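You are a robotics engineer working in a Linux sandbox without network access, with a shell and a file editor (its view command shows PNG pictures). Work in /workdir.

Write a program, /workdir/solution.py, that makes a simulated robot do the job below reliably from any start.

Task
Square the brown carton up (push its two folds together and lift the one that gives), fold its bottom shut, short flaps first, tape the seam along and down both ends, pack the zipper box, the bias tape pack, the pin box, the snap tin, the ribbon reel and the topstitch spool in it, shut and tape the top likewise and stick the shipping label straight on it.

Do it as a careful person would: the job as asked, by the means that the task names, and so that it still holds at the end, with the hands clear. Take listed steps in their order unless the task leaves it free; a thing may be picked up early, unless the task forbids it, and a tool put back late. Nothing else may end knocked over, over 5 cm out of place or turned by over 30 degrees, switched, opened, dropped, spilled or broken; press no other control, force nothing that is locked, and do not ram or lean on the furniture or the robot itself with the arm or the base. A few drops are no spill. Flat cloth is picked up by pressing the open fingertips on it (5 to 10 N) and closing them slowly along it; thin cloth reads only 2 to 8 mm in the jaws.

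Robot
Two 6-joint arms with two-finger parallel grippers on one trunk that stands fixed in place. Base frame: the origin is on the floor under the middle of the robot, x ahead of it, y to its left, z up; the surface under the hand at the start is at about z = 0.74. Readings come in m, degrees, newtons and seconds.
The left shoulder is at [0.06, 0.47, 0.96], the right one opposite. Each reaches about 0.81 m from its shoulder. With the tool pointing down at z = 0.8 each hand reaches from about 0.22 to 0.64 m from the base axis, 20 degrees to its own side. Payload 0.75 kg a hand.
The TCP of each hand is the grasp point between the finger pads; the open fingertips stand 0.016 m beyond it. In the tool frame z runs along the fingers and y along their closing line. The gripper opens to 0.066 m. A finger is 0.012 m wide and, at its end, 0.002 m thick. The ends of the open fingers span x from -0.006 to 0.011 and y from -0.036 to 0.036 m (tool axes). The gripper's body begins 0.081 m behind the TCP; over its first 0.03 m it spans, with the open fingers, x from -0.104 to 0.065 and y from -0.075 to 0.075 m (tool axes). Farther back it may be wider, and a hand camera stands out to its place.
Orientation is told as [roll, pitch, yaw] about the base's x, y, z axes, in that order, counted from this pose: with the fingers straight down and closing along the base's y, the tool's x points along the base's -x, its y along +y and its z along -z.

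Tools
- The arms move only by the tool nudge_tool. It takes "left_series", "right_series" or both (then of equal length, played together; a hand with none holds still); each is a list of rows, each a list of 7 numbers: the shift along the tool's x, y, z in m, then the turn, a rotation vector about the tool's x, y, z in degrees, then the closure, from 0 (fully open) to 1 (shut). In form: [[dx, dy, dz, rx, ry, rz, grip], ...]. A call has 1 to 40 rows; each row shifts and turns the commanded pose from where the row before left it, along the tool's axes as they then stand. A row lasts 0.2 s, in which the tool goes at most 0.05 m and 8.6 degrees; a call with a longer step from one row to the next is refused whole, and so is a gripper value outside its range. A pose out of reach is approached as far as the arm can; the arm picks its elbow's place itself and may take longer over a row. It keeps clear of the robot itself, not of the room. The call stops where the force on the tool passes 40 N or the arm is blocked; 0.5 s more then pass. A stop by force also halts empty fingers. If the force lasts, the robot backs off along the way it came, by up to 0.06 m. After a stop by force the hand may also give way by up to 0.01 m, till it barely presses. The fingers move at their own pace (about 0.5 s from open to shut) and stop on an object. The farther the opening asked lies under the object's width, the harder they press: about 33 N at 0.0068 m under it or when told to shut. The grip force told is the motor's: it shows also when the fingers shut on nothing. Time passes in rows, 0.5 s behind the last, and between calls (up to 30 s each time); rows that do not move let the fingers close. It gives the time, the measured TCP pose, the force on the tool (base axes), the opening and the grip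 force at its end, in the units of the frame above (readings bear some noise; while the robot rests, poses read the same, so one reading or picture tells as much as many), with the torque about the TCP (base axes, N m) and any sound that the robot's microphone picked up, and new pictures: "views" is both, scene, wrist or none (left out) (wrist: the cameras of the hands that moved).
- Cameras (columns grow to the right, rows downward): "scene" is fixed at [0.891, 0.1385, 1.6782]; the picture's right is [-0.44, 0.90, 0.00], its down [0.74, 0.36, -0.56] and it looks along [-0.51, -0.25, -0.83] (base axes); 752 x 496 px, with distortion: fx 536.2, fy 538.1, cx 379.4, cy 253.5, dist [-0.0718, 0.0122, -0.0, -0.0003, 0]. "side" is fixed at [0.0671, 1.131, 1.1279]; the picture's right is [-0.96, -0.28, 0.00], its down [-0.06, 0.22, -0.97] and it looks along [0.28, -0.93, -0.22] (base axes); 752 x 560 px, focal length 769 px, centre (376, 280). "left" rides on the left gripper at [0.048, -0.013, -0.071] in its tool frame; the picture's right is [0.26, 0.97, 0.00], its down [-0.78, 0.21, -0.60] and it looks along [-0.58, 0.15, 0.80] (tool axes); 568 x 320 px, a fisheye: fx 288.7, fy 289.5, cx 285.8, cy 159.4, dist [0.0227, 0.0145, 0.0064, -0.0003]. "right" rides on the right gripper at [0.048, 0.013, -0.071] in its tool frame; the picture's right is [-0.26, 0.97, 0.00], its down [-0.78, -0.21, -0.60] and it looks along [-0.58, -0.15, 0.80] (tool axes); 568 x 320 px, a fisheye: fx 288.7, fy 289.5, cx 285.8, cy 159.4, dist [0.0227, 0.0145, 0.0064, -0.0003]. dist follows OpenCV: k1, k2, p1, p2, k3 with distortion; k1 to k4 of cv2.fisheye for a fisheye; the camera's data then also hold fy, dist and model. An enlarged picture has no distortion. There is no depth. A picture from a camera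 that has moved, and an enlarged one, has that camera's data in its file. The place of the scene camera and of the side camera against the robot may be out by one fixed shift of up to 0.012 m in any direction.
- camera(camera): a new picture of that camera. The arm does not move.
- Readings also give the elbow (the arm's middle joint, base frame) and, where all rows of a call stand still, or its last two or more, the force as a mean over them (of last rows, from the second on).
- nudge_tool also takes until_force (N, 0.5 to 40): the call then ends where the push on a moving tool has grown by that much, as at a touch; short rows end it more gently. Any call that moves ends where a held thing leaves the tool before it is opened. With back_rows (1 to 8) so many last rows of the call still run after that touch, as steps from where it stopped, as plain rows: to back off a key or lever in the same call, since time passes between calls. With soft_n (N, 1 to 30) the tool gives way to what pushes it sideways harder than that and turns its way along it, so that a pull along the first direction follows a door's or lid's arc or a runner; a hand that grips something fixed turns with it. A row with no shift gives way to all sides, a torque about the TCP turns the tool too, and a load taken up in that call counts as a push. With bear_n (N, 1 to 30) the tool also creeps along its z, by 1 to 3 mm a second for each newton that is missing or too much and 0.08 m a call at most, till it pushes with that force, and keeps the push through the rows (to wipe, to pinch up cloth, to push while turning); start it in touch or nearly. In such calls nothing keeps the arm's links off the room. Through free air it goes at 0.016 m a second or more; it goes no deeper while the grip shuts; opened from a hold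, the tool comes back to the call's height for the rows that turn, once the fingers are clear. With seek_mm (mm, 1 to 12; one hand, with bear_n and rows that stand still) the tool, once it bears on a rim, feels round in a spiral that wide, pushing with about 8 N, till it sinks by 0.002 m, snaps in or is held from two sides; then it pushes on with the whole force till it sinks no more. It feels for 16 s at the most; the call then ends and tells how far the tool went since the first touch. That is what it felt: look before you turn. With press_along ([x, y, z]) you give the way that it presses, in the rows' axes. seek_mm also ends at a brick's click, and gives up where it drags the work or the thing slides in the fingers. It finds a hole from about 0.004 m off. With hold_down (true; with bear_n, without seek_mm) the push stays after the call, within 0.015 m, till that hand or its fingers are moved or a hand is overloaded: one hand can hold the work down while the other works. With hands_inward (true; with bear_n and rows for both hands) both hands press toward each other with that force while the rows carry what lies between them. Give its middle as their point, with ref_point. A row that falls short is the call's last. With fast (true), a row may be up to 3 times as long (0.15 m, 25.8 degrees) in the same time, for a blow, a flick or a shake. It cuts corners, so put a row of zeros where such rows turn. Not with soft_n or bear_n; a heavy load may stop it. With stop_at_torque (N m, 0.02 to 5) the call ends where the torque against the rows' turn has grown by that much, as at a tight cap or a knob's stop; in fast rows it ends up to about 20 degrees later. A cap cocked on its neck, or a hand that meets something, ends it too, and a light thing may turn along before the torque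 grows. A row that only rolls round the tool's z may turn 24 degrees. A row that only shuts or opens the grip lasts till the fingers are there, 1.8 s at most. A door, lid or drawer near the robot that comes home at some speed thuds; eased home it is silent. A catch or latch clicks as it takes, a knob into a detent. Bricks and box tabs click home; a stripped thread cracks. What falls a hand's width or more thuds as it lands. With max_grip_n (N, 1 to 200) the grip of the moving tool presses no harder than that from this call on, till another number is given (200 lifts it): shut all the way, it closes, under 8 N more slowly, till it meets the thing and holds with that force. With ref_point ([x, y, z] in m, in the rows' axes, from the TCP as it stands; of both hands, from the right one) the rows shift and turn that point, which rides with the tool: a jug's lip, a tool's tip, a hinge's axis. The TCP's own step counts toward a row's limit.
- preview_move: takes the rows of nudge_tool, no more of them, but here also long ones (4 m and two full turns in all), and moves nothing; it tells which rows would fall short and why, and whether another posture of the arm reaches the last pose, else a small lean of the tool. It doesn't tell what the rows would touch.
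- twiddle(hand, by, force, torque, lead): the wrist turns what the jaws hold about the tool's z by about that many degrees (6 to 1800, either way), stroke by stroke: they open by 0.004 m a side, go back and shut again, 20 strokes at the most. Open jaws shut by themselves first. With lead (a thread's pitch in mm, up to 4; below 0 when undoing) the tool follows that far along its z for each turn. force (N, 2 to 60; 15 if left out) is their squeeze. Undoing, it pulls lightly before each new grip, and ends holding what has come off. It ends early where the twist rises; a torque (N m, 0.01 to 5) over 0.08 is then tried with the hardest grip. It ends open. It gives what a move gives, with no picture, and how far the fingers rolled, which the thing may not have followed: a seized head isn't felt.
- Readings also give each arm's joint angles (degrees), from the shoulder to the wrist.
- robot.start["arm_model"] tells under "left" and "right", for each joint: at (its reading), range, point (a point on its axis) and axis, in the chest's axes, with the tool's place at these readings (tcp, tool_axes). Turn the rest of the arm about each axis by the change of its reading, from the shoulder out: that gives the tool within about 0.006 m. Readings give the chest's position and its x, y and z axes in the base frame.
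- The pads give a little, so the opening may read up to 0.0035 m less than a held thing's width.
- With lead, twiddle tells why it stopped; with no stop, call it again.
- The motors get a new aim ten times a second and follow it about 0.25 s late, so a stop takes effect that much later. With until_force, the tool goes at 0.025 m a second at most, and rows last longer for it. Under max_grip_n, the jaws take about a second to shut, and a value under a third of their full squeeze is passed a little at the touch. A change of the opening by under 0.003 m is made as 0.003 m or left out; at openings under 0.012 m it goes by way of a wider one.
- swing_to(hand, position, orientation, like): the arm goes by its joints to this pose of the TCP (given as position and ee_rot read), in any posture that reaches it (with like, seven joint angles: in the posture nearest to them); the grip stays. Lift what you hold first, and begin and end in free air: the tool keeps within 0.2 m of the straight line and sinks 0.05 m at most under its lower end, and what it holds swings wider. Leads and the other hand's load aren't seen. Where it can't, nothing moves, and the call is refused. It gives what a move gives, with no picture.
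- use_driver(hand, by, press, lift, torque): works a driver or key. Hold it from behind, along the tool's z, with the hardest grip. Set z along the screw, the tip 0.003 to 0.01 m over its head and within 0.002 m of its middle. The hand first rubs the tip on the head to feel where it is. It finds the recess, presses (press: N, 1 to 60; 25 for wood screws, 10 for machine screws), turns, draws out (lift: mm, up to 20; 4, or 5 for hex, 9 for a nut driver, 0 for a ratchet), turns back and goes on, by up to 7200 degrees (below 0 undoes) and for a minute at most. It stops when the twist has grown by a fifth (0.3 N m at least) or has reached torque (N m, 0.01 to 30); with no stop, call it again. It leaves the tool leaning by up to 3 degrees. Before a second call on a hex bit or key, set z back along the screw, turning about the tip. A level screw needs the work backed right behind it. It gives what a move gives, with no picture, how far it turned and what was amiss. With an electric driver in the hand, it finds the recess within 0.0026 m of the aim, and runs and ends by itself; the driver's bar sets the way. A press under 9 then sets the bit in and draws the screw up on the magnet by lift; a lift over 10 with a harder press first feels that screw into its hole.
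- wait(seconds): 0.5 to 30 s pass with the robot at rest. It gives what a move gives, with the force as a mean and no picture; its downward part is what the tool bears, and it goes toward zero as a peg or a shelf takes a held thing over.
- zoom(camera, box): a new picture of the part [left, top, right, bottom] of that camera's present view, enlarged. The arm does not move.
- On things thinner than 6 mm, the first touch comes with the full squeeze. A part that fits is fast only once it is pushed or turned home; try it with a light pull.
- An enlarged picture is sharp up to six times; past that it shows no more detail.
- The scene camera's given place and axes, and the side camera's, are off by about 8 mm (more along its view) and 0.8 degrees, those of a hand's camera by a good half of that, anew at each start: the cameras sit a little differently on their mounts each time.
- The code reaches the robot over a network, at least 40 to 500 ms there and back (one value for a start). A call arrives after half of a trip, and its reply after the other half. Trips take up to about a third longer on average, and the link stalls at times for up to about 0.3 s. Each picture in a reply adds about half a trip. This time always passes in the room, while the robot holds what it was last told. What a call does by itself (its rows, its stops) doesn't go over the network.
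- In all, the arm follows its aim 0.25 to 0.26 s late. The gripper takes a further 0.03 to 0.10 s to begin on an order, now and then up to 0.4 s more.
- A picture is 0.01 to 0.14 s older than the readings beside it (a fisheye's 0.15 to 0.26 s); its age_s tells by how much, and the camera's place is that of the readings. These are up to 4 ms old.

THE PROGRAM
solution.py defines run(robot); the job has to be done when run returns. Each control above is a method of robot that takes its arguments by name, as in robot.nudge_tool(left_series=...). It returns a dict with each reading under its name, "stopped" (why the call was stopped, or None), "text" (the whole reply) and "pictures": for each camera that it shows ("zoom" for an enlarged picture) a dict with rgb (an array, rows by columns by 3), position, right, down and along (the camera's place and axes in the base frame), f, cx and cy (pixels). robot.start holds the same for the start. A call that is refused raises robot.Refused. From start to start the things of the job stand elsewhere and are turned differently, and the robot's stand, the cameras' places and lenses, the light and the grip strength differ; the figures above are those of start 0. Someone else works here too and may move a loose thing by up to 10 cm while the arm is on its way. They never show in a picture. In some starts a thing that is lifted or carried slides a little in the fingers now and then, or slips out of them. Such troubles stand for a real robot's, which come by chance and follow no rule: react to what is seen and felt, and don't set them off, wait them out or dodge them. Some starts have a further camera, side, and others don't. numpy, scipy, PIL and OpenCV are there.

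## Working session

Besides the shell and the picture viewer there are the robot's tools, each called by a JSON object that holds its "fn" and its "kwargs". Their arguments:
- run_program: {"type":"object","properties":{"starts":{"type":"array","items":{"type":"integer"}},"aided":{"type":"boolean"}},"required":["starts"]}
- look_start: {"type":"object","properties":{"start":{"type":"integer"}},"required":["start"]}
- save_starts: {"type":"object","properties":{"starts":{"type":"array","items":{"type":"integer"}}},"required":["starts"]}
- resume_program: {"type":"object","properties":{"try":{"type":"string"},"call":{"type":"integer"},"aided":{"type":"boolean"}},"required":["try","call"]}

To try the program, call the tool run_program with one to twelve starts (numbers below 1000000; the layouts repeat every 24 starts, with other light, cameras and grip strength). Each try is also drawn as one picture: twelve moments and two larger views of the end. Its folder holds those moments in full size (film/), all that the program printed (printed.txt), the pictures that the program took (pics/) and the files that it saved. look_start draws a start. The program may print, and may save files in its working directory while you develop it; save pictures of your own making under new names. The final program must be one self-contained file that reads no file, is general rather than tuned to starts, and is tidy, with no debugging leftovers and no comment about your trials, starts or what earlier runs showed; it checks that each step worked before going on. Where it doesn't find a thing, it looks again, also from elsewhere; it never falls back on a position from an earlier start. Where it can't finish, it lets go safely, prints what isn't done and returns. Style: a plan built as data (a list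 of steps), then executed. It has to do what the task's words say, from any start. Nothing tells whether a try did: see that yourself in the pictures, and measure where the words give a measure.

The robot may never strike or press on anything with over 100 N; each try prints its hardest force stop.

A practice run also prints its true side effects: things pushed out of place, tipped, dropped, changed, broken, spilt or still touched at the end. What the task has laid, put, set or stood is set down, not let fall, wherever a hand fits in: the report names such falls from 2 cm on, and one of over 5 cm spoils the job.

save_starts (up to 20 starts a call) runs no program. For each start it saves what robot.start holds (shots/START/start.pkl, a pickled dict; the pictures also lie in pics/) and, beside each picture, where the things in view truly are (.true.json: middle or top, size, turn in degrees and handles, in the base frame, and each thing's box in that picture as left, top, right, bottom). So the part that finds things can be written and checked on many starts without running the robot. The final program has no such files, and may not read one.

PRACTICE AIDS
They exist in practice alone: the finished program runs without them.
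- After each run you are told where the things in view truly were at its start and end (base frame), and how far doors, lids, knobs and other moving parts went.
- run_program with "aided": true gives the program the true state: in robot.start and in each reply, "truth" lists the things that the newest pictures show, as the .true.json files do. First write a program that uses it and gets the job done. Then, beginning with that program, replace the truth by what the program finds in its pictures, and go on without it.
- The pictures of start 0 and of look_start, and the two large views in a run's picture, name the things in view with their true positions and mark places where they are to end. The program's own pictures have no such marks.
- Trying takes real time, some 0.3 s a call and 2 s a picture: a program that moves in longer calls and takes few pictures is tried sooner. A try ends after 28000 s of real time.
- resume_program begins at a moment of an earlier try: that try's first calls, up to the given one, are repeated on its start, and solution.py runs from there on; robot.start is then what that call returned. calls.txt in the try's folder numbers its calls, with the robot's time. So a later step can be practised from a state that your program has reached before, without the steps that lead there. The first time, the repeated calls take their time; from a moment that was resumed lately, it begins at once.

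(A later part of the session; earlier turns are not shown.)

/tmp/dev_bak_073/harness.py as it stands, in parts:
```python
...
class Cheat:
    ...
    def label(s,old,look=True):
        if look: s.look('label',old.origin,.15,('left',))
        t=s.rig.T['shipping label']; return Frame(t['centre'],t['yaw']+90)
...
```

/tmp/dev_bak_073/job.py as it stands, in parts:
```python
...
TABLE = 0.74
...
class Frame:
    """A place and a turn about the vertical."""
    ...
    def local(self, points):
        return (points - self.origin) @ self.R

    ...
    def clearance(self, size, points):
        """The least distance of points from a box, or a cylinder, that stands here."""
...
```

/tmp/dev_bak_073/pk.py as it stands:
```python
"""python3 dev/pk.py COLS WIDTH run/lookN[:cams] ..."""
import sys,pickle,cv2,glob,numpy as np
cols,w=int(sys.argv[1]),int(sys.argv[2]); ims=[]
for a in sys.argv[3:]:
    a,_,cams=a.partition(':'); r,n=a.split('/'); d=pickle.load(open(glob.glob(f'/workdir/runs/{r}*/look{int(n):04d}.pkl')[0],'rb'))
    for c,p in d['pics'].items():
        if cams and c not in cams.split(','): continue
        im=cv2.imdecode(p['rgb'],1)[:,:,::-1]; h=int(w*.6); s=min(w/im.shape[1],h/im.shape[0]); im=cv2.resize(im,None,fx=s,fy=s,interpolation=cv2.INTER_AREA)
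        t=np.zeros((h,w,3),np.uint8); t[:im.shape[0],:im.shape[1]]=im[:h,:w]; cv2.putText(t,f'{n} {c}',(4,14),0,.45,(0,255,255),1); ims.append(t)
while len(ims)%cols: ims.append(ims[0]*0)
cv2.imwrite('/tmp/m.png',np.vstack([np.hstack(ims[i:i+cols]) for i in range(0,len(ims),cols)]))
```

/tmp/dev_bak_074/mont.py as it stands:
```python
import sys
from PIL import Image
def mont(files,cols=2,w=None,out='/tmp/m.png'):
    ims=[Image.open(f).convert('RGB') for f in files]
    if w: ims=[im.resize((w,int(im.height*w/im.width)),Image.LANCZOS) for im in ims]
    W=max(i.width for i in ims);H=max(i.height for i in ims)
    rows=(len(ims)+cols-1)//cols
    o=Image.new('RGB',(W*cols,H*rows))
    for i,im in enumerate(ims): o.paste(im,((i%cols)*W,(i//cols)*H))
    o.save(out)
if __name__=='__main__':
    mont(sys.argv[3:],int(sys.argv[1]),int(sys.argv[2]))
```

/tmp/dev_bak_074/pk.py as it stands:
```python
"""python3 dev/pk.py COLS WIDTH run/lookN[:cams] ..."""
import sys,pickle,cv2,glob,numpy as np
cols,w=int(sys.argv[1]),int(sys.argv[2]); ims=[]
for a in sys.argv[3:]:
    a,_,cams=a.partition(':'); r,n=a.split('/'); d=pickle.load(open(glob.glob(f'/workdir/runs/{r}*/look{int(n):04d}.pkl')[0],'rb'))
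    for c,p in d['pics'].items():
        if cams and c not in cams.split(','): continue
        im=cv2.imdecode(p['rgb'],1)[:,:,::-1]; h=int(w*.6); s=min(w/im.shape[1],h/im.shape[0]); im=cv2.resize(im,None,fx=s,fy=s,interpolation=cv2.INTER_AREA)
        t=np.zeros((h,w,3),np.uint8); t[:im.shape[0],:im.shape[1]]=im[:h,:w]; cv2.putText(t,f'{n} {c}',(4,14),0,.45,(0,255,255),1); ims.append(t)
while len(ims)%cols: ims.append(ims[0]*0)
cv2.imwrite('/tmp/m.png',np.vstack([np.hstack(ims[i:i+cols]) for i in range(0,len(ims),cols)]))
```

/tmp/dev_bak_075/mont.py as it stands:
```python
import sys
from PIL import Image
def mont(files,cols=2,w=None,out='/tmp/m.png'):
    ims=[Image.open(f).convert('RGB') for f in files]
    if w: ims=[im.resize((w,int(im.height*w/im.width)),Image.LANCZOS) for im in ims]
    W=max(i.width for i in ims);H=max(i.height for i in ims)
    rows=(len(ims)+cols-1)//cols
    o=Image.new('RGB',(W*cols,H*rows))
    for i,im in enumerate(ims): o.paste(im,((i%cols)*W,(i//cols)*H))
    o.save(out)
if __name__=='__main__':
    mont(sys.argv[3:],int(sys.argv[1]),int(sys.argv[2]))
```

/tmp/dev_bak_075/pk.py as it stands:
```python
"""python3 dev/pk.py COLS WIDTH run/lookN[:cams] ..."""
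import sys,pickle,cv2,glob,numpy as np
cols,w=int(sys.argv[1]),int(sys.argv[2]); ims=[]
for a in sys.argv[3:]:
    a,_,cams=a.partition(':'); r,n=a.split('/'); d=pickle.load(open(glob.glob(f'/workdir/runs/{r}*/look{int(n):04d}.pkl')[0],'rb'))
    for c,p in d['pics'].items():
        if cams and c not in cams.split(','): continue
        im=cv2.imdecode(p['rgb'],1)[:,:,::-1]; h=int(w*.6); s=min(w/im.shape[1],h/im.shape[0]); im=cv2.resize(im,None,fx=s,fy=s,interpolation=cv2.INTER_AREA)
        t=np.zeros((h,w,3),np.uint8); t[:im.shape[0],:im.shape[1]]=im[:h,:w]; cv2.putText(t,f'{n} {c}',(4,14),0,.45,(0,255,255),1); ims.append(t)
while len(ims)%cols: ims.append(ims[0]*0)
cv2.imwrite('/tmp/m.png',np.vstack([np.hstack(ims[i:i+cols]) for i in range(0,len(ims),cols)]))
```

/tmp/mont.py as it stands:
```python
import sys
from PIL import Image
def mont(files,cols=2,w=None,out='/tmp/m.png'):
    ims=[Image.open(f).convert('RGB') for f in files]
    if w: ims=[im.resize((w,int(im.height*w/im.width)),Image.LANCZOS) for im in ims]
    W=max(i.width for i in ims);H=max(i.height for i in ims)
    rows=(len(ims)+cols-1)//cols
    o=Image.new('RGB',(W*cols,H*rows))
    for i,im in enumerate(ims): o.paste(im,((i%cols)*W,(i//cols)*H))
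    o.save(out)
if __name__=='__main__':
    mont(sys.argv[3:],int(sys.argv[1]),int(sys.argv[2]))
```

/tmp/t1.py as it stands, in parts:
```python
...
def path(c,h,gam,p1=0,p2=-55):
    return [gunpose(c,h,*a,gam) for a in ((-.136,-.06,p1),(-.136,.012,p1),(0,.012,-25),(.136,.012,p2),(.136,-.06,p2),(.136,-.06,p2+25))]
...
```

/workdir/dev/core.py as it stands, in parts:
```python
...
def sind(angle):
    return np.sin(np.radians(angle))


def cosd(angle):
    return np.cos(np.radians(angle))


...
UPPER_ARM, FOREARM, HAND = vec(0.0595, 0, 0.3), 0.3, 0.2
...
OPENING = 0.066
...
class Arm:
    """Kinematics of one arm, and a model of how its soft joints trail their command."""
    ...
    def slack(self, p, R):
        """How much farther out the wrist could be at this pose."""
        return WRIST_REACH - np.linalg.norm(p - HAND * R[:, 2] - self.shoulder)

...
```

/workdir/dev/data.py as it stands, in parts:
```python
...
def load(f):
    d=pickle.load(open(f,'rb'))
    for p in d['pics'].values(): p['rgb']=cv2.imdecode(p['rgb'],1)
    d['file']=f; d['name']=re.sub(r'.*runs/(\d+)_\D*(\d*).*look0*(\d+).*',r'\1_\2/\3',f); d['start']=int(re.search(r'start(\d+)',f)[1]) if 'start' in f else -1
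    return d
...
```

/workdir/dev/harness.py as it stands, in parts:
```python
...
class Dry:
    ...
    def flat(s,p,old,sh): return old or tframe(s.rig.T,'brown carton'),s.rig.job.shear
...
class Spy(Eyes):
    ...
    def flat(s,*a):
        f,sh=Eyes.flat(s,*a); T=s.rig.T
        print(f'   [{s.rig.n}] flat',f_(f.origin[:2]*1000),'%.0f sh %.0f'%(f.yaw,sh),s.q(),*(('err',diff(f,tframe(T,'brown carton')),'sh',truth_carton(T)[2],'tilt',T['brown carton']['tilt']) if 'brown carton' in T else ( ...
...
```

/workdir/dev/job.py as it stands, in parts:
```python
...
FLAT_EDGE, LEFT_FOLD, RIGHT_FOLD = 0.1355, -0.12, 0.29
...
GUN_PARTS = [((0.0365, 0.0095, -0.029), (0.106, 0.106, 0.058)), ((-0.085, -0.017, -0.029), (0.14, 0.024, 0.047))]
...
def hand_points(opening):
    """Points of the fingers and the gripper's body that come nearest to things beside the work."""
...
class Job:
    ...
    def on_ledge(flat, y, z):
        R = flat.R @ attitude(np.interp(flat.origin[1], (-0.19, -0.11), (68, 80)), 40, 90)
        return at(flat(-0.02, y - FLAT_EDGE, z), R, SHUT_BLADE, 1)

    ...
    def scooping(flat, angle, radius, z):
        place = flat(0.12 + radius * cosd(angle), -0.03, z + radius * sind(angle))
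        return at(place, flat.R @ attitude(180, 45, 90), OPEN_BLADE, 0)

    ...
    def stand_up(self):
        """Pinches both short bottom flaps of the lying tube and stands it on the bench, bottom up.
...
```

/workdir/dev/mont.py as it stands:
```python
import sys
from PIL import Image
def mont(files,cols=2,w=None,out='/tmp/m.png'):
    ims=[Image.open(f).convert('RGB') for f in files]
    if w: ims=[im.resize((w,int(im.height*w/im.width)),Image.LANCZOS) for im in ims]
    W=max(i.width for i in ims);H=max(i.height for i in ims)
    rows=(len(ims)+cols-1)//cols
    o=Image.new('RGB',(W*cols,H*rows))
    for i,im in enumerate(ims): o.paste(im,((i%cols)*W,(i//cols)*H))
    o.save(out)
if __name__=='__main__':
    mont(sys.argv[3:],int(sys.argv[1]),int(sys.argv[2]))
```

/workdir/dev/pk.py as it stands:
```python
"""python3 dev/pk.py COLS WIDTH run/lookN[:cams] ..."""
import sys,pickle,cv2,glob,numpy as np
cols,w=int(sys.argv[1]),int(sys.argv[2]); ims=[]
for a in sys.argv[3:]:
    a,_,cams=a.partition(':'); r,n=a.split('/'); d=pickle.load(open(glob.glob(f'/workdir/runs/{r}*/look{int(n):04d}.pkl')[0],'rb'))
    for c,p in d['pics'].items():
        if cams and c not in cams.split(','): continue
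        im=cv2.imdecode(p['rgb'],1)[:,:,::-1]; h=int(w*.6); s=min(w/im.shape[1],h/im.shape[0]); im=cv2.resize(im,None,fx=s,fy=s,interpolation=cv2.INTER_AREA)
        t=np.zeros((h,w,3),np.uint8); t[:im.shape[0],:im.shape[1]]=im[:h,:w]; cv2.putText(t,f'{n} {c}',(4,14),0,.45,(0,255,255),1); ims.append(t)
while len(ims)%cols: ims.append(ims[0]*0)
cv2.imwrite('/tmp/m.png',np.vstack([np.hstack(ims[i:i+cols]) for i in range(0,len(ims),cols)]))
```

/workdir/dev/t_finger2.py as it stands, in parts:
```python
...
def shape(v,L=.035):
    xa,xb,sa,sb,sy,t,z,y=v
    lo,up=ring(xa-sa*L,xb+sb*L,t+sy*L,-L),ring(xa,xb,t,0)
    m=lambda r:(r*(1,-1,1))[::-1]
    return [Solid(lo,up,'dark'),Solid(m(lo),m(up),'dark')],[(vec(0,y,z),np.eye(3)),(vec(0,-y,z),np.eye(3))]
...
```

```bash
cd /workdir && sed -n '/== centre/,/== fold_short/p' runs/075_start0/log.txt | sed 's/^ *//; s/gun([^)]*)//' | grep -E "^==|carton |put" | cut -c1-260 | sed 's/ q0.*err/ err/' | tail -22; echo; sed -n '/== clear/,/== square/p;/== pack ..snap/,$p' runs/075_start6/log.txt | sed 's/^ *//; s/(the readings.*//' | cut -c1-130 | tail -32; sed -n '/== clear/,/== square/p' runs/075_start21/log.txt | sed 's/^ *//; s/(the readings.*//' | cut -c1-130 | head -14
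```

```text
[551] carton 431,-150,-48 sh 91 fl -48,0,-46,9 err 1,0,1 sh 92 fl -47,1,-46,9 pin(31,-35,19 t7)
== pack ['snap tin'] call 551 t=1118
put 0.0525 lag 0.0012
put 0.0529 lag 0.0057
[582] carton 431,-150,-48 sh 91 fl -48,0,-46,9 err 2,0,1 sh 92 fl -47,1,-46,9 pin(30,-41,18 t7) sna(23,22,21 t6)
== pack ['ribbon reel'] call 582 t=1175
put 0.0514 lag 0.0020
put 0.0514 lag 0.0076
[613] carton 431,-150,-48 sh 91 fl -48,0,-46,9 err 2,0,1 sh 92 fl -47,1,-46,9 pin(29,-45,18 t7) sna(23,18,21 t6) rib(-26,55,20 t6)
== pack ['bias tape pack'] call 613 t=1234
put 0.0488 lag 0.0015
put 0.0488 lag 0.0063
[644] carton 431,-150,-48 sh 91 fl -48,0,-46,10 err 2,0,1 sh 92 fl -47,1,-46,9 bia(-29,-30,18 t6) pin(30,-45,18 t7) sna(28,20,21 t7) rib(-26,55,20 t6)
== pack ['zipper box'] call 644 t=1292
put 0.0429 lag 0.0011
put 0.0433 lag 0.0041
[675] carton 431,-150,-48 sh 91 fl -48,0,-46,10 err 2,0,1 sh 92 fl -47,1,-46,9 zip(-19,-29,46 t5) bia(-30,-29,18 t4) pin(29,-45,18 t7) sna(28,21,21 t7) rib(-26,55,20 t6)
== pack ['topstitch spool'] call 675 t=1350
put 0.0377 lag 0.0005
put 0.0377 lag 0.0014
[717] carton 431,-149,-48 sh 91 fl -48,0,-45,9 err 2,1,1 sh 92 fl -47,1,-46,9 zip(-19,-29,46 t5) bia(-30,-30,18 t4) pin(30,-46,18 t7) sna(28,20,21 t6) rib(-25,55,20 t6) top(-12,55,61 t6)
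== fold_short_flaps [] call 717 t=1424

put 0.0499 lag 0.0016
[58] pin box 342,-86,74 moved 0,-6,0 s0.81 err 1,-7,-1 z 740 tilt 0
[60] pin box 315,-142,74 moved -27,-56,0 s0.84 err 14,21,-1 z 740 tilt 0
[63] pin box 300,-171,74 moved -15,-29,0 s0.80 err -1,-8,-1 z 740 tilt 0
[65] pin box 300,-171,74 moved 0,0,0 s0.90 err -1,-8,-1 z 740 tilt 0
[67] pin box 301,-172,74 moved 1,-1,0 s0.91 err 0,-9,-1 z 740 tilt 0
shut 0.0449
put 0.0449 lag 0.0017
[79] ribbon reel 589,-82,-75 moved 0,2,0 s0.80 err 1,-2,0 z 740 tilt 0
[81] ribbon reel 590,-81,-75 moved 0,0,0 s0.61 err 2,-1,0 z 740 tilt 0
shut 0.0511
put 0.0511 lag 0.0063
[93] ribbon reel 336,65,63 moved 1,-4,0 s0.66 err 3,-4,0 z 740 tilt 0
[95] ribbon reel 337,65,61 moved 1,-1,0 s0.73 err 4,-4,0 z 740 tilt 0
shut 0.0530
put 0.0530 lag 0.0018
== square_up [] call 104 t=190
== pack ['snap tin'] call 693 t=1338
[696] snap tin 627,205,74 moved 14,21,0 s0.81 err 6,-6,0 z 740 tilt 0
[698] snap tin 627,205,71 moved 0,0,0 s0.93 err 6,-6,0 z 740 tilt 0
[700] snap tin 628,205,73 moved 1,0,0 s0.79 err 7,-6,0 z 740 tilt 0
STOP 701 stopped in row 5 (left hand): the force on the tool passed its limit at 46 N 
SETBACK 701 stopped in row 5 (left hand): the force on the tool passed its limit at 46 N 
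[707] snap tin 627,205,70 moved -1,0,0 s0.93 err 6,-6,0 z 740 tilt 0
[709] snap tin 628,205,70 moved 1,0,0 s0.77 err 7,-6,0 z 740 tilt 0
STOP 710 stopped in row 3 (left hand): the force on the tool passed its limit at 40 N 
SETBACK 710 stopped in row 3 (left hand): the force on the tool passed its limit at 40 N 
[716] snap tin 627,205,69 moved -1,0,0 s0.93 err 6,-6,0 z 740 tilt 0
[718] snap tin 628,205,73 moved 1,0,0 s0.77 err 7,-6,0 z 740 tilt 0
STOP 719 stopped in row 5 (left hand): the force on the tool passed its limit at 44 N 
SETBACK 719 stopped in row 5 (left hand): the force on the tool passed its limit at 44 N 
GAVE UP stopped in row 5 (left hand): the force on the tool passed its limit at 44 N 
== clear_table [] call 12 t=20
[15] pin box 368,159,-86 moved 3,0,0 s0.84 err 6,-1,0 z 740 tilt 0
[17] pin box 368,159,-86 moved 0,0,0 s0.94 err 6,-1,0 z 740 tilt 0
shut 0.0448
NOTE 23 heard: thud
STOP 23 stopped in row 4 (left hand): the held thing left the tool; the commanded pose is now the measured one
STOP 25 stopped in row 4 (left hand): the force on the tool passed its limit at 45 N 
SETBACK 25 stopped in row 4 (left hand): the force on the tool passed its limit at 45 N 
[32] pin box None moved none s0.03 err none z 740 tilt 0
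[36] pin box 365,481,-1 moved None s0.66 err 4,0,-1 z 740 tilt 0
[38] pin box 369,482,0 moved 3,1,0 s0.91 err 8,1,0 z 740 tilt 0
[40] pin box 368,482,0 moved -1,0,0 s0.85 err 7,1,0 z 740 tilt 0
shut 0.0448
put 0.0451 lag -0.0003
```

```bash
cd /workdir && cat > /tmp/mv.py <<'P'
import sys,glob,pickle,numpy as np
for k in sys.argv[2:]:
    out=[];last={}
    for f in sorted(glob.glob(f'/workdir/runs/{sys.argv[1]}_start{k}/look*.pkl')):
        d=pickle.load(open(f,'rb'))
        if d['step'] in('fold_long_flaps',): break
        for n in('shipping label','red tape gun'):
            t=d['T'].get(n)
            if not t: continue
            v=np.r_[np.array(t['centre'][:2])*1000,t['yaw']]
            if n not in last or np.abs(v-last[n][0]).max()>2.5: out.append(f"{n[-3:]}@{last.get(n,(0,0))[1]}-{int(f[-8:-4])}{d['step'][:3]}:{v[0]:.0f},{v[1]:.0f},{v[2]:.0f}"); last[n]=[v,0]
            last[n][1]=int(f[-8:-4])
    print(k,' '.join(out))
P
python3 /tmp/mv.py 075 0 1 2 3 5 6 9 12 14 16 20 21; python3 dev/pk.py 3 420 075_start0/680 075_start0/683 075_start20/226 075_start6/176 075_start6/223 075_start6/225
```

```text
0 bel@0-4sur:615,90,-96 gun@0-10sur:456,-596,10
1 bel@0-3sur:670,126,-112 gun@0-9sur:456,-546,10
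2 bel@0-4sur:587,105,-90 gun@0-10sur:456,-596,10
3 bel@0-4sur:672,210,-90 gun@0-10sur:506,-496,10
5 bel@0-4sur:622,160,-90 gun@0-10sur:456,-546,10
6 bel@0-4sur:552,83,-91 gun@0-10sur:456,-646,10 bel@223-225squ:569,136,-108
9 bel@0-3sur:594,139,-86 gun@0-9sur:456,-646,10
12 bel@0-3sur:632,177,-102 gun@0-9sur:456,-546,10
14 bel@0-4sur:688,279,-114 gun@0-10sur:506,-496,10
16 bel@0-4sur:622,160,-90 gun@0-10sur:456,-546,10
20 bel@0-3sur:622,145,-81 gun@0-9sur:456,-546,10
21 bel@0-3sur:672,210,-90 gun@0-9sur:506,-496,10 bel@54-60cle:670,213,-92 bel@62-68cle:668,216,-95 bel@70-82squ:665,222,-98
```

View /tmp/m.png

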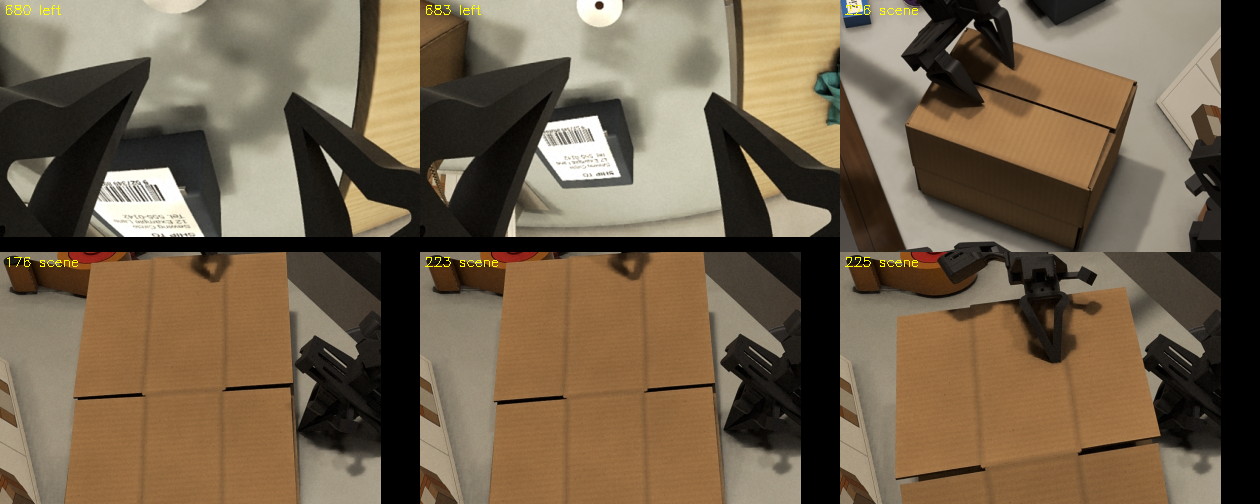

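```bash
cd /workdir && cat dev/eyes.py; grep -n "SHAPES\b" dev/sight.py | head -5; sed -n '/^SHAPES/,/^$/p' dev/sight.py
```

```text
from sight import *
from scipy.linalg import block_diag

# ---------------------------------------------------------------- finding things

TABLE = 0.74
CAMERA_PLAY = np.diag([0.15] * 3 + [0.0007] * 3)
FINGER_HULL = np.array([(np.interp(z, (-0.065, -0.019, 0.016), xs), np.interp(z, (-0.065, -0.019, 0.016), ys), z)
                        for xs in ((-0.022, -0.01, -0.003), (0.03, 0.017, 0.008))
                        for ys in ((0, 0, 0), (0.042, 0.016, 0.001)) for z in np.linspace(-0.065, 0.016, 15)])
BODY_HULL = np.array([(x, y, z) for x in (-0.06, 0.065) for y in (-0.075, 0.075) for z in (-0.07, -0.15, -0.25)])
STUCK_LABEL = [box(0.114, 0.092, 0.0004, 'white')]
RAISED = {'tape gun': 0.029, 'label': 0.075}


def beyond(points, middle, half_length, half_width):
    """How far points lie outside an oblong whose middle is on the x axis."""
    return np.maximum(np.abs(points[..., 0] - middle) - half_length, np.abs(points[..., 1]) - half_width)


class Eyes:
    """Finds things with the hands' cameras. Each good sighting also tells more about the joints' offsets."""

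    def __init__(self, rig):
        self.rig, self.mounts, doubts = rig, {}, []
        for side, arm in rig.arms.items():
            self.mounts[side] = self.find_mount(rig.reply['pictures'][side], *arm.told[:2])
            shifts = self.levers(arm, arm.q, arm.p)[3:] / 0.004
            doubts += [np.linalg.cholesky(np.linalg.inv(np.eye(6) / 2.6 ** 2 + shifts.T @ shifts)), 0.4 * np.eye(3)]
        self.errors, self.doubt = np.zeros((2, 9)), block_diag(*doubts)

    @staticmethod
    def find_mount(data, p, R):
        """The camera's place and axes on its hand, from where the open fingers are in its picture."""
        picture = Picture(data)
        picture.place, picture.axes = (picture.place - p) @ R, R.T @ picture.axes
        fit = Fit([picture], [finger(1), finger(-1)], lambda _: [(np.zeros(3), np.eye(3))] * 2, [], [],
                  [np.diag([0.3] * 3 + [0.004] * 3)]).settle(28)
        return picture.pose(fit.unpack(fit.state)[1][0])

    @staticmethod
    def levers(arm, q, point):
        """How a point of the hand turns and shifts with each joint."""
        axes, points = arm.chain(q)[2:]
        return np.vstack([axes.T, np.radians(np.cross(axes, point - points)).T])

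    def take(self, *sides):
        pictures = []
        for side in sides:
            picture, arm = Picture(self.rig.call('camera', camera=side)['pictures'][side]), self.rig.arms[side]
            picture.side, picture.told = side, arm.told
            self.aim(picture)
            for other in self.rig.arms.values():
                hulls = [(FINGER_HULL + Y * other.width / 2) * (1, way, 1) for way in (1, -1)]
                for hull in hulls + [BODY_HULL] * (other is not arm):
                    picture.hide(other.p + hull @ other.R.T)
            pictures.append(picture)
        return pictures

    def aim(self, picture):
        """Sets a picture's camera by what is now known of the errors. Returns how it sways with their doubt."""
        arm, hand = self.rig.arms[picture.side], SIDES.index(picture.side)
        p, R, q = arm.corrected(*picture.told)
        R = R @ rot(self.errors[hand, 6:])
        picture.place, picture.axes = p + R @ self.mounts[picture.side][0], R @ self.mounts[picture.side][1]
        on_mount = np.vstack([R, np.radians(np.cross(R.T, picture.place - p)).T])
        return np.hstack([self.levers(arm, q, picture.place), on_mount]) @ self.doubt[9 * hand:9 * hand + 9]

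    def fit(self, pictures, solids, posing, guess, spread):
        sway = np.hstack([np.vstack([self.aim(picture) for picture in pictures]), block_diag(*[CAMERA_PLAY] * len(pictures))])
        return Fit(pictures, solids, posing, guess, spread, sway.reshape(len(pictures), 6, -1))

    def learn(self, fit):
        shared = slice(fit.count, fit.count + self.errors.size)
        self.errors += (self.doubt @ fit.state[shared]).reshape(2, 9)
        self.doubt = self.doubt @ np.linalg.cholesky(np.linalg.inv(fit.information + np.eye(len(fit.state)))[shared, shared])
        for errors, arm in zip(self.errors, self.rig.arms.values()):
            arm.offsets = errors[:6].copy()
            arm.p, arm.R, arm.q = arm.corrected(*arm.told)

    def accept(self, fit, what):
        quality, count = fit.quality()
        self.last = fit
        if quality < 0.5 or count < 20:
            raise Setback(f'{what} is not seen clearly')
        if quality > 0.7:
            self.learn(fit)

    def search(self, pictures, colour, height, pattern, yaws):
        """Slides and turns a pattern of weights over a plan of where a colour is. Returns where it matches best."""
        def grid(xs, ys, z):
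            return np.stack(np.meshgrid(xs, ys, [z], indexing='ij'), axis=-1)[:, :, 0]

        points, plan = grid(np.arange(0.1, 0.85, 0.005), np.arange(-0.7, 0.5, 0.005), TABLE + height), 0
        for picture in pictures:
            self.aim(picture)
            plan += picture.read((2 * picture.share(colour) - 1) * picture.clear, picture.project(points))
        around = grid(*[np.arange(-66, 67) * 0.005] * 2, 0)
        scores = np.array([cv2.filter2D(plan.clip(-1, 1), -1, np.float32(pattern(around @ rot(Z * yaw)))) for yaw in yaws])
        turn, row, column = np.unravel_index(scores.argmax(), scores.shape)
        return Frame(points[row, column], yaws[turn])

    # ------------------------------------------------------------ loose things

    def fit_things(self, pictures, places):
        def posing(numbers):
            return [(vec(x, y, place.origin[2]), rot(Z * yaw))
                    for (name, place), (x, y, yaw) in zip(places.items(), numbers.reshape(-1, 3)) for _ in SHAPES[name]]

        return self.fit(pictures, [solid for name in places for solid in SHAPES[name]], posing,
                        np.ravel([(*place.origin[:2], place.yaw) for place in places.values()]), (0.015, 0.015, 12) * len(places))

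    def try_place(self, pictures, name, guess):
        """Fits a thing's shape near a guess. Returns how surely it is there, and its place."""
        pictures = [picture for picture in pictures if picture.shows(guess.origin)] or pictures
        distance = np.linalg.norm(pictures[0].place - guess.origin)
        fit = self.fit_things(pictures, {name: guess}).settle(min(40, int(7 / distance)))
        quality, count = fit.quality()
        self.last = fit
        return quality * count / (count + 12), Frame((*fit.numbers[:2], guess.origin[2]), fit.numbers[2])

    def guesses(self, pictures, name, level):
        """Places for a thing, from the patches of its colour."""
        if name == 'label':
            yield self.search(pictures, 'bright', level - TABLE, lambda points: np.select(
                [beyond(points, 0, 0.057, 0.046) < 0, beyond(points, 0.026, 0.059, 0.06) < 0], [0.7, -1]), range(-42, 43, 6))
            return
        solid = SHAPES[name][0]
        middle, extent = solid.corners.mean(axis=0), np.ptp(solid.corners, axis=0)
        for picture in pictures:
            self.aim(picture)
            for outline in picture.patches(solid.colour):
                centre, size, yaw = cv2.minAreaRect(np.float32(picture.on_level(outline, level + middle[2])[:, :2]))
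                patch = Frame((*centre, level), wrap(yaw + 90 * (size[1] > size[0]), 180))
                if 0.45 * extent[:2].max() < max(size) < 1.3 * np.linalg.norm(extent) and 0.1 < centre[0] < 0.9:
                    yield Frame(patch(*-middle[:2], 0), patch.yaw)

    def thing(self, pictures, name, expected=None):
        """The place of a thing, looked for first where it is expected; None if it is not seen."""
        tries = [self.try_place(pictures, name, expected)] if expected else []
        tries = [(sureness + 0.1 * (place.gap(expected) < 0.004), place) for sureness, place in tries]
        if not tries or tries[0][0] < 0.55:
            level = expected.origin[2] if expected else TABLE + RAISED.get(name, 0)
            tries += [self.try_place(pictures, name, guess) for guess in self.guesses(pictures, name, level)]
        sureness, place = max(tries, key=lambda result: result[0], default=(0, None))
        self.sure = sureness
        return place if sureness > 0.42 else None

    def layout(self, pictures):
        """The places of all loose things that are seen."""
        places = {name: place for name in SHAPES if (place := self.thing(pictures, name))}
        if places:
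            fit = self.fit_things(pictures, places).settle(12)
            self.learn(fit)
            places = {name: Frame((x, y, place.origin[2]), yaw)
                      for (name, place), (x, y, yaw) in zip(places.items(), fit.numbers.reshape(-1, 3))}
        return places

    def is_bare(self, pictures, spot, radius):
        """Whether nothing but table top is seen around a spot."""
        points = spot + radius * np.array([(x, y, 0) for x in np.linspace(-1, 1, 13) for y in np.linspace(-1, 1, 13)])
        seen = plain = 0
        for picture in pictures:
            pixels = picture.project(points[None])
            clear = picture.read(picture.clear, pixels)
            top = np.maximum(picture.share('white'), picture.share('wood')) * (picture.value > 75)
            seen, plain = seen + clear, plain + clear * picture.read(top, pixels)
        return np.mean(seen > 0.5) > 0.5 and np.sum(plain < 0.3 * seen) < 4

    # ------------------------------------------------------------ the carton

    def fit_flat(self, pictures, flat, shear):
        def posing(numbers):
            x, y, yaw, opened = numbers[:4]
            place = Frame((x, y, TABLE), yaw)
            return carton_poses(place(0.085 * cosd(opened), 0, 0.004 + 0.085 * sind(opened)), place.R @ rot(X * 90), opened,
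                                numbers[4:], np.zeros(4))

        return self.fit(pictures, CARTON_SOLIDS, posing, (*flat.origin[:2], flat.yaw, shear, 0, 0, 0, 0),
                        (0.02, 0.02, 5, 8 if shear > 5 else 2, 1, 2, 2, 2))

    def flat(self, pictures, expected, shears):
        """The place of the lying carton's lower wall, and how far the carton stands open."""
        def pattern(points):
            out = beyond(points, 0.085, 0.207, 0.134)
            return np.select([out < -0.025, out < 0, out < 0.025], [0.3, 1, -1])

        places = [self.search(pictures, 'brown', 0.008, pattern, range(-135, -44, 3))] + [expected] * bool(expected)
        fit = max((self.fit_flat(pictures, place, shear).settle(30) for place in places for shear in shears), key=Fit.score)
        self.accept(fit, 'the lying carton')
        return Frame((*fit.numbers[:2], TABLE), fit.numbers[2]), fit.numbers[3]

    def carton(self, pictures, expected, middle, roll, flaps, lower, loose):
        """The place of the squared carton, the angle between its walls, and how far its upper flaps are folded in.

        The flaps named by `loose` may be far from the angles given."""
        def posing(numbers):
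            place = Frame((*numbers[:2], TABLE), numbers[2])
            return carton_poses(place(*middle), place.R @ rot(X * roll), numbers[3], numbers[4:], [lower] * 4)

        def fit_at(place):
            return self.fit(pictures, CARTON_SOLIDS, posing, (*place.origin[:2], place.yaw, 90, *flaps),
                            (0.015, 0.015, 5, 3, *[7 if index in loose else 1.5 for index in range(4)])).settle(30)

        fit = fit_at(expected)
        if fit.quality()[0] < 0.75:
            tries = np.random.default_rng(0).uniform(-1, 1, (16, 3)) * (0.07, 0.07, 18)
            fit = max([fit] + [fit_at(Frame(expected(x, y, 0), expected.yaw + turn)) for x, y, turn in tries], key=Fit.score)
        for index in loose:
            fit.sweep(4 + index, [fit.numbers[4 + index], *range(-60, 125, 3)])
        self.accept(fit.settle(8), 'the carton')
        return Frame((*fit.numbers[:2], TABLE), fit.numbers[2]), fit.numbers[3], fit.numbers[4:]

    def roller(self, pictures, carton, rim, point, G):
        """Where the gun's roller is against the shut carton, given a guess of that and of the gun's axes; or None."""
        def posing(numbers):
            place = Frame((*numbers[:2], TABLE), numbers[2])
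            gun = place(*numbers[3:6]), place.R @ rot((*numbers[6:], 0)) @ G
            return carton_poses(place(0, 0, rim - 0.0495), place.R, 89, [90] * 4, [90 * (rim < 0.15)] * 4) + [gun] * 3

        fit = self.fit(pictures, CARTON_SOLIDS + TAPE_SOLIDS, posing, (*carton.origin[:2], carton.yaw, *point, 0, 0),
                       (0.008, 0.008, 2, 0.02, 0.012, 0.004, 2, 8)).settle(30)
        self.last = fit
        contour = fit.contours(3)[0]
        self.sure = contour.support[contour.owner >= len(CARTON_SOLIDS)].mean()
        return fit.numbers[3:6] if self.sure > 0.3 else None

    def stuck_label(self, pictures, expected):
        """The place of the label on the carton; None if it is not there."""
        fit = self.fit(pictures, STUCK_LABEL, lambda numbers: [(vec(*numbers[:2], expected.origin[2]), rot(Z * numbers[2]))],
                       (*expected.origin[:2], expected.yaw), (0.015, 0.015, 10)).settle(30)
        self.last = fit
        return Frame((*fit.numbers[:2], expected.origin[2]), fit.numbers[2]) if fit.quality()[0] > 0.5 else None

    def taped(self, pictures, points, across, outward):
        """For each point on the carton, how much richer in colour it is than the card on both sides; nan if unseen."""
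        band = points[:, None] + across * vec(-0.014, -0.009, 0.009, 0.014, -0.046, -0.038, 0.038, 0.046)[:, None]
        gains = np.full(len(points), np.nan)
        for picture in pictures:
            self.aim(picture)
            pixels = picture.project(band)
            seen = (picture.read(picture.clear, pixels) > 0.9) & (unit(picture.place - points.mean(axis=0)) @ outward > 0.3)
            richness = np.where(seen, picture.read(picture.richness, pixels), np.nan)
            for index in np.flatnonzero(seen[:, :4].all(axis=1) & seen[:, 4:].any(axis=1)):
                gains[index] = np.fmax(gains[index], np.median(richness[index, :4]) - np.nanmedian(richness[index, 4:]))
        return gains
322:SHAPES = {'zipper box': packet(0.095, 0.044, 0.028, 'blue'), 'bias tape pack': packet(0.08, 0.05, 0.022, 'green'),
SHAPES = {'zipper box': packet(0.095, 0.044, 0.028, 'blue'), 'bias tape pack': packet(0.08, 0.05, 0.022, 'green'),
          'pin box': packet(0.072, 0.046, 0.024, 'yellow'),
          'snap tin': [disc(0.0525, 0.03, 'red', Z * 0.015), disc(0.043, 0.0004, 'white', Z * 0.03)],
          'ribbon reel': bobbin(0.0533, 0.028, 'purple', 0.049, 0.0125),
          'topstitch spool': bobbin(0.04, 0.056, 'orange', 0.036, 0.007),
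          'tape gun': [box(0.12, 0.022, 0.03, 'red', (-0.093, -0.017, 0), weight=0.5),
                       disc(0.106, 0.048, 'orange', (0.0365, 0.0095, 0)), disc(0.074, 0.05, 'red', (0.0365, 0.0095, 0)),
                       disc(0.0246, 0.052, 'dark', (0.141, -0.05, 0), weight=0.5)],
          'label': [box(0.114, 0.092, 0.0004, 'white'), box(0.116, 0.117, 0.072, 'dark', (0.026, 0, -0.039), weight=0.3)]}
```

```bash
cd /workdir
cat > /tmp/room.py <<'P'
import sys,pickle,json,glob
sys.path.insert(0,'/workdir/dev')
from job import *
def terms(j,flat):
    s=j
    reach=(s.left.slack(*s.on_ledge(flat,0.019,-0.006)[:2])+.004,s.right.slack(*s.scooping(flat,145,0.157,0)[:2])+.004)
    outline = flat.local(np.array([s.label(x, y, 0) for x in np.linspace(-0.058, 0.086, 13) for y in (-0.06, 0.06)]))
    wall = (LEFT_FOLD - outline[:, 0]) * sind(42) - outline[:, 2] * cosd(42)
    feeder = np.maximum(wall, outline[:, 1] - FLAT_EDGE).min()
    place, R, _ = s.scooping(flat, 0, 0.192, 0)
    hand = place + hand_points(OPENING) @ R.T
    G=lambda pts:min(Frame(s.gun(*middle), s.gun.yaw).clearance(size, pts) for middle, size in GUN_PARTS)
    edge=np.array([flat(RIGHT_FOLD,y,.01) for y in np.linspace(-FLAT_EDGE,FLAT_EDGE,28)])
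    far = max(flat(x, FLAT_EDGE, 0)[0] for x in (LEFT_FOLD, RIGHT_FOLD))
    place, R, _ = s.on_ledge(flat, -0.017, 0)
    return np.array([*reach,feeder,G(hand),G(edge),flat(0, -FLAT_EDGE, 0)[0] - 0.33, (place - HAND * R[:, 2])[0] - 0.245, 0.67 - far])
class R: pass
r=R(); r.left=Arm('left'); r.right=Arm('right'); j=Job(r,None)
L={0:(615,90,-96,456,-596),1:(670,126,-112,456,-546),2:(587,105,-90,456,-596),3:(672,210,-90,506,-496),5:(622,160,-90,456,-546),6:(552,83,-91,456,-646),9:(594,139,-86,456,-646),14:(688,279,-114,506,-496)}
print('lreach rreach feeder hand/gun edge/gun near wrist far')
for k,(a,b,c,d,e) in L.items():
    j.label=Frame((a/1e3,b/1e3,.815),c+90); j.gun=Frame((d/1e3,e/1e3,.769),10)
    for y in (-.22,-.19,-.16,-.13,-.10):
        best=max(((terms(j,Frame((x,y,TABLE),yaw)).min(),x,yaw) for x in (.46,.475,.49,.505) for yaw in (-90,-97,-104,-111)))
        print(k,y,best[1:],(terms(j,Frame((best[1],y,TABLE),best[2]))*1000).round().astype(int)) if k in(0,1,3,6) or y in(-.16,) else 0
P
python3 /tmp/room.py; python3 - <<'P'
import json,glob
for k in range(24):
    o={}
    for f in glob.glob(f'/workdir/shots/{k}/**/*.true.json',recursive=True):
        d=json.load(open(f)); d=d if isinstance(d,list) else d.get('things',d)
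        for t in d:
            if t['name'] in('red tape gun','shipping label'): o[t['name'][-3:]]=[int(v*1000) for v in t['centre'][:2]]
    print(k,o.get('gun'),o.get('bel'),end=' | ')
P
```

```text
lreach rreach feeder hand/gun edge/gun near wrist far
0 -0.22 (0.505, -111) [  6 191  35  17  -1  48  24  -5]
0 -0.19 (0.49, -111) [ 39 192  20  32  21  33   9  10]
0 -0.16 (0.49, -111) [ 62 178   1  36  50  33   2  10]
0 -0.13 (0.49, -111) [ 83 162 -17  47  80  33  -4  10]
0 -0.1 (0.475, -111) [113 157 -33  75 108  18 -23  25]
1 -0.22 (0.505, -111) [  6 191  79  -7 -10  48  24  -5]
1 -0.19 (0.505, -104) [ 16 171  48  -9  -9  44   6   4]
1 -0.16 (0.49, -111) [ 62 178  45  29   3  33   2  10]
1 -0.13 (0.49, -111) [ 83 162  26  33  31  33  -4  10]
1 -0.1 (0.505, -111) [100 133   4  33  64  48   7  -5]
2 -0.16 (0.49, -111) [ 62 178   1  36  50  33   2  10]
3 -0.22 (0.49, -104) [ -6 196 124  -5 -10  29  -9  19]
3 -0.19 (0.475, -111) [ 45 206 110  14  -1  18  -6  25]
3 -0.16 (0.505, -104) [ 38 158  83  -4 -10  44   0   4]
3 -0.13 (0.505, -104) [ 59 143  63  -6 -10  44  -5   4]
3 -0.1 (0.505, -111) [100 133  46  45   9  48   7  -5]
5 -0.16 (0.49, -111) [ 62 178  44  29   3  33   2  10]
6 -0.22 (0.49, -111) [ 12 205  17  34  41  33   9  10]
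6 -0.19 (0.505, -104) [ 16 171   1  31  88  44   6   4]
6 -0.16 (0.505, -97) [ 17 149 -15  21 126  41 -14  16]
6 -0.13 (0.49, -97) [ 42 148 -33  54 154  26 -33  31]
6 -0.1 (0.46, -111) [119 169 -51 121 158   3 -38  40]
9 -0.16 (0.49, -111) [ 62 178  23  60 100  33   2  10]
14 -0.16 (0.505, -104) [ 38 158 129  -4 -10  44   0   4]
0 None [615, 90] | 1 None [670, 126] | 2 None [587, 105] | 3 None [672, 210] | 4 None [622, 60] | 5 None [622, 160] | 6 None [552, 83] | 7 None [642, 142] | 8 None [622, 60] | 9 None [594, 139] | 10 None [636, 111] | 11 None [641, 206] | 12 None [632, 177] | 13 None [622, 160] | 14 None [688, 279] | 15 None [626, 117] | 16 None [622, 160] | 17 None [672, 210] | 18 None [622, 160] | 19 None [677, 189] | 20 None [622, 145] | 21 None [672, 210] | 22 None [672, 210] | 23 None [672, 210] | 
```

```bash
cd /workdir && python3 dev/mont.py 3 420 shots/3/pics/*scene.png shots/14/pics/*scene.png shots/22/pics/*scene.png shots/16/pics/*scene.png shots/19/pics/*scene.png shots/11/pics/*scene.png 2>&1 | tail -1; cp /tmp/m.png /tmp/m1.png; sed -i 's#{r}\*/look#{r}/look#' dev/pk.py; python3 dev/pk.py 3 420 075_start3/10 075_start14/10 075_start21/9:right 075_start16/10 075_start20/315 075_start3/235; python3 -c "
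import cv2,numpy as np
a,b=cv2.imread('/tmp/m1.png'),cv2.imread('/tmp/m.png'); w=min(a.shape[1],b.shape[1]); cv2.imwrite('/tmp/m.png',np.vstack([a[:,:w],b[:,:w]]))"
```

```text
(no output)
```

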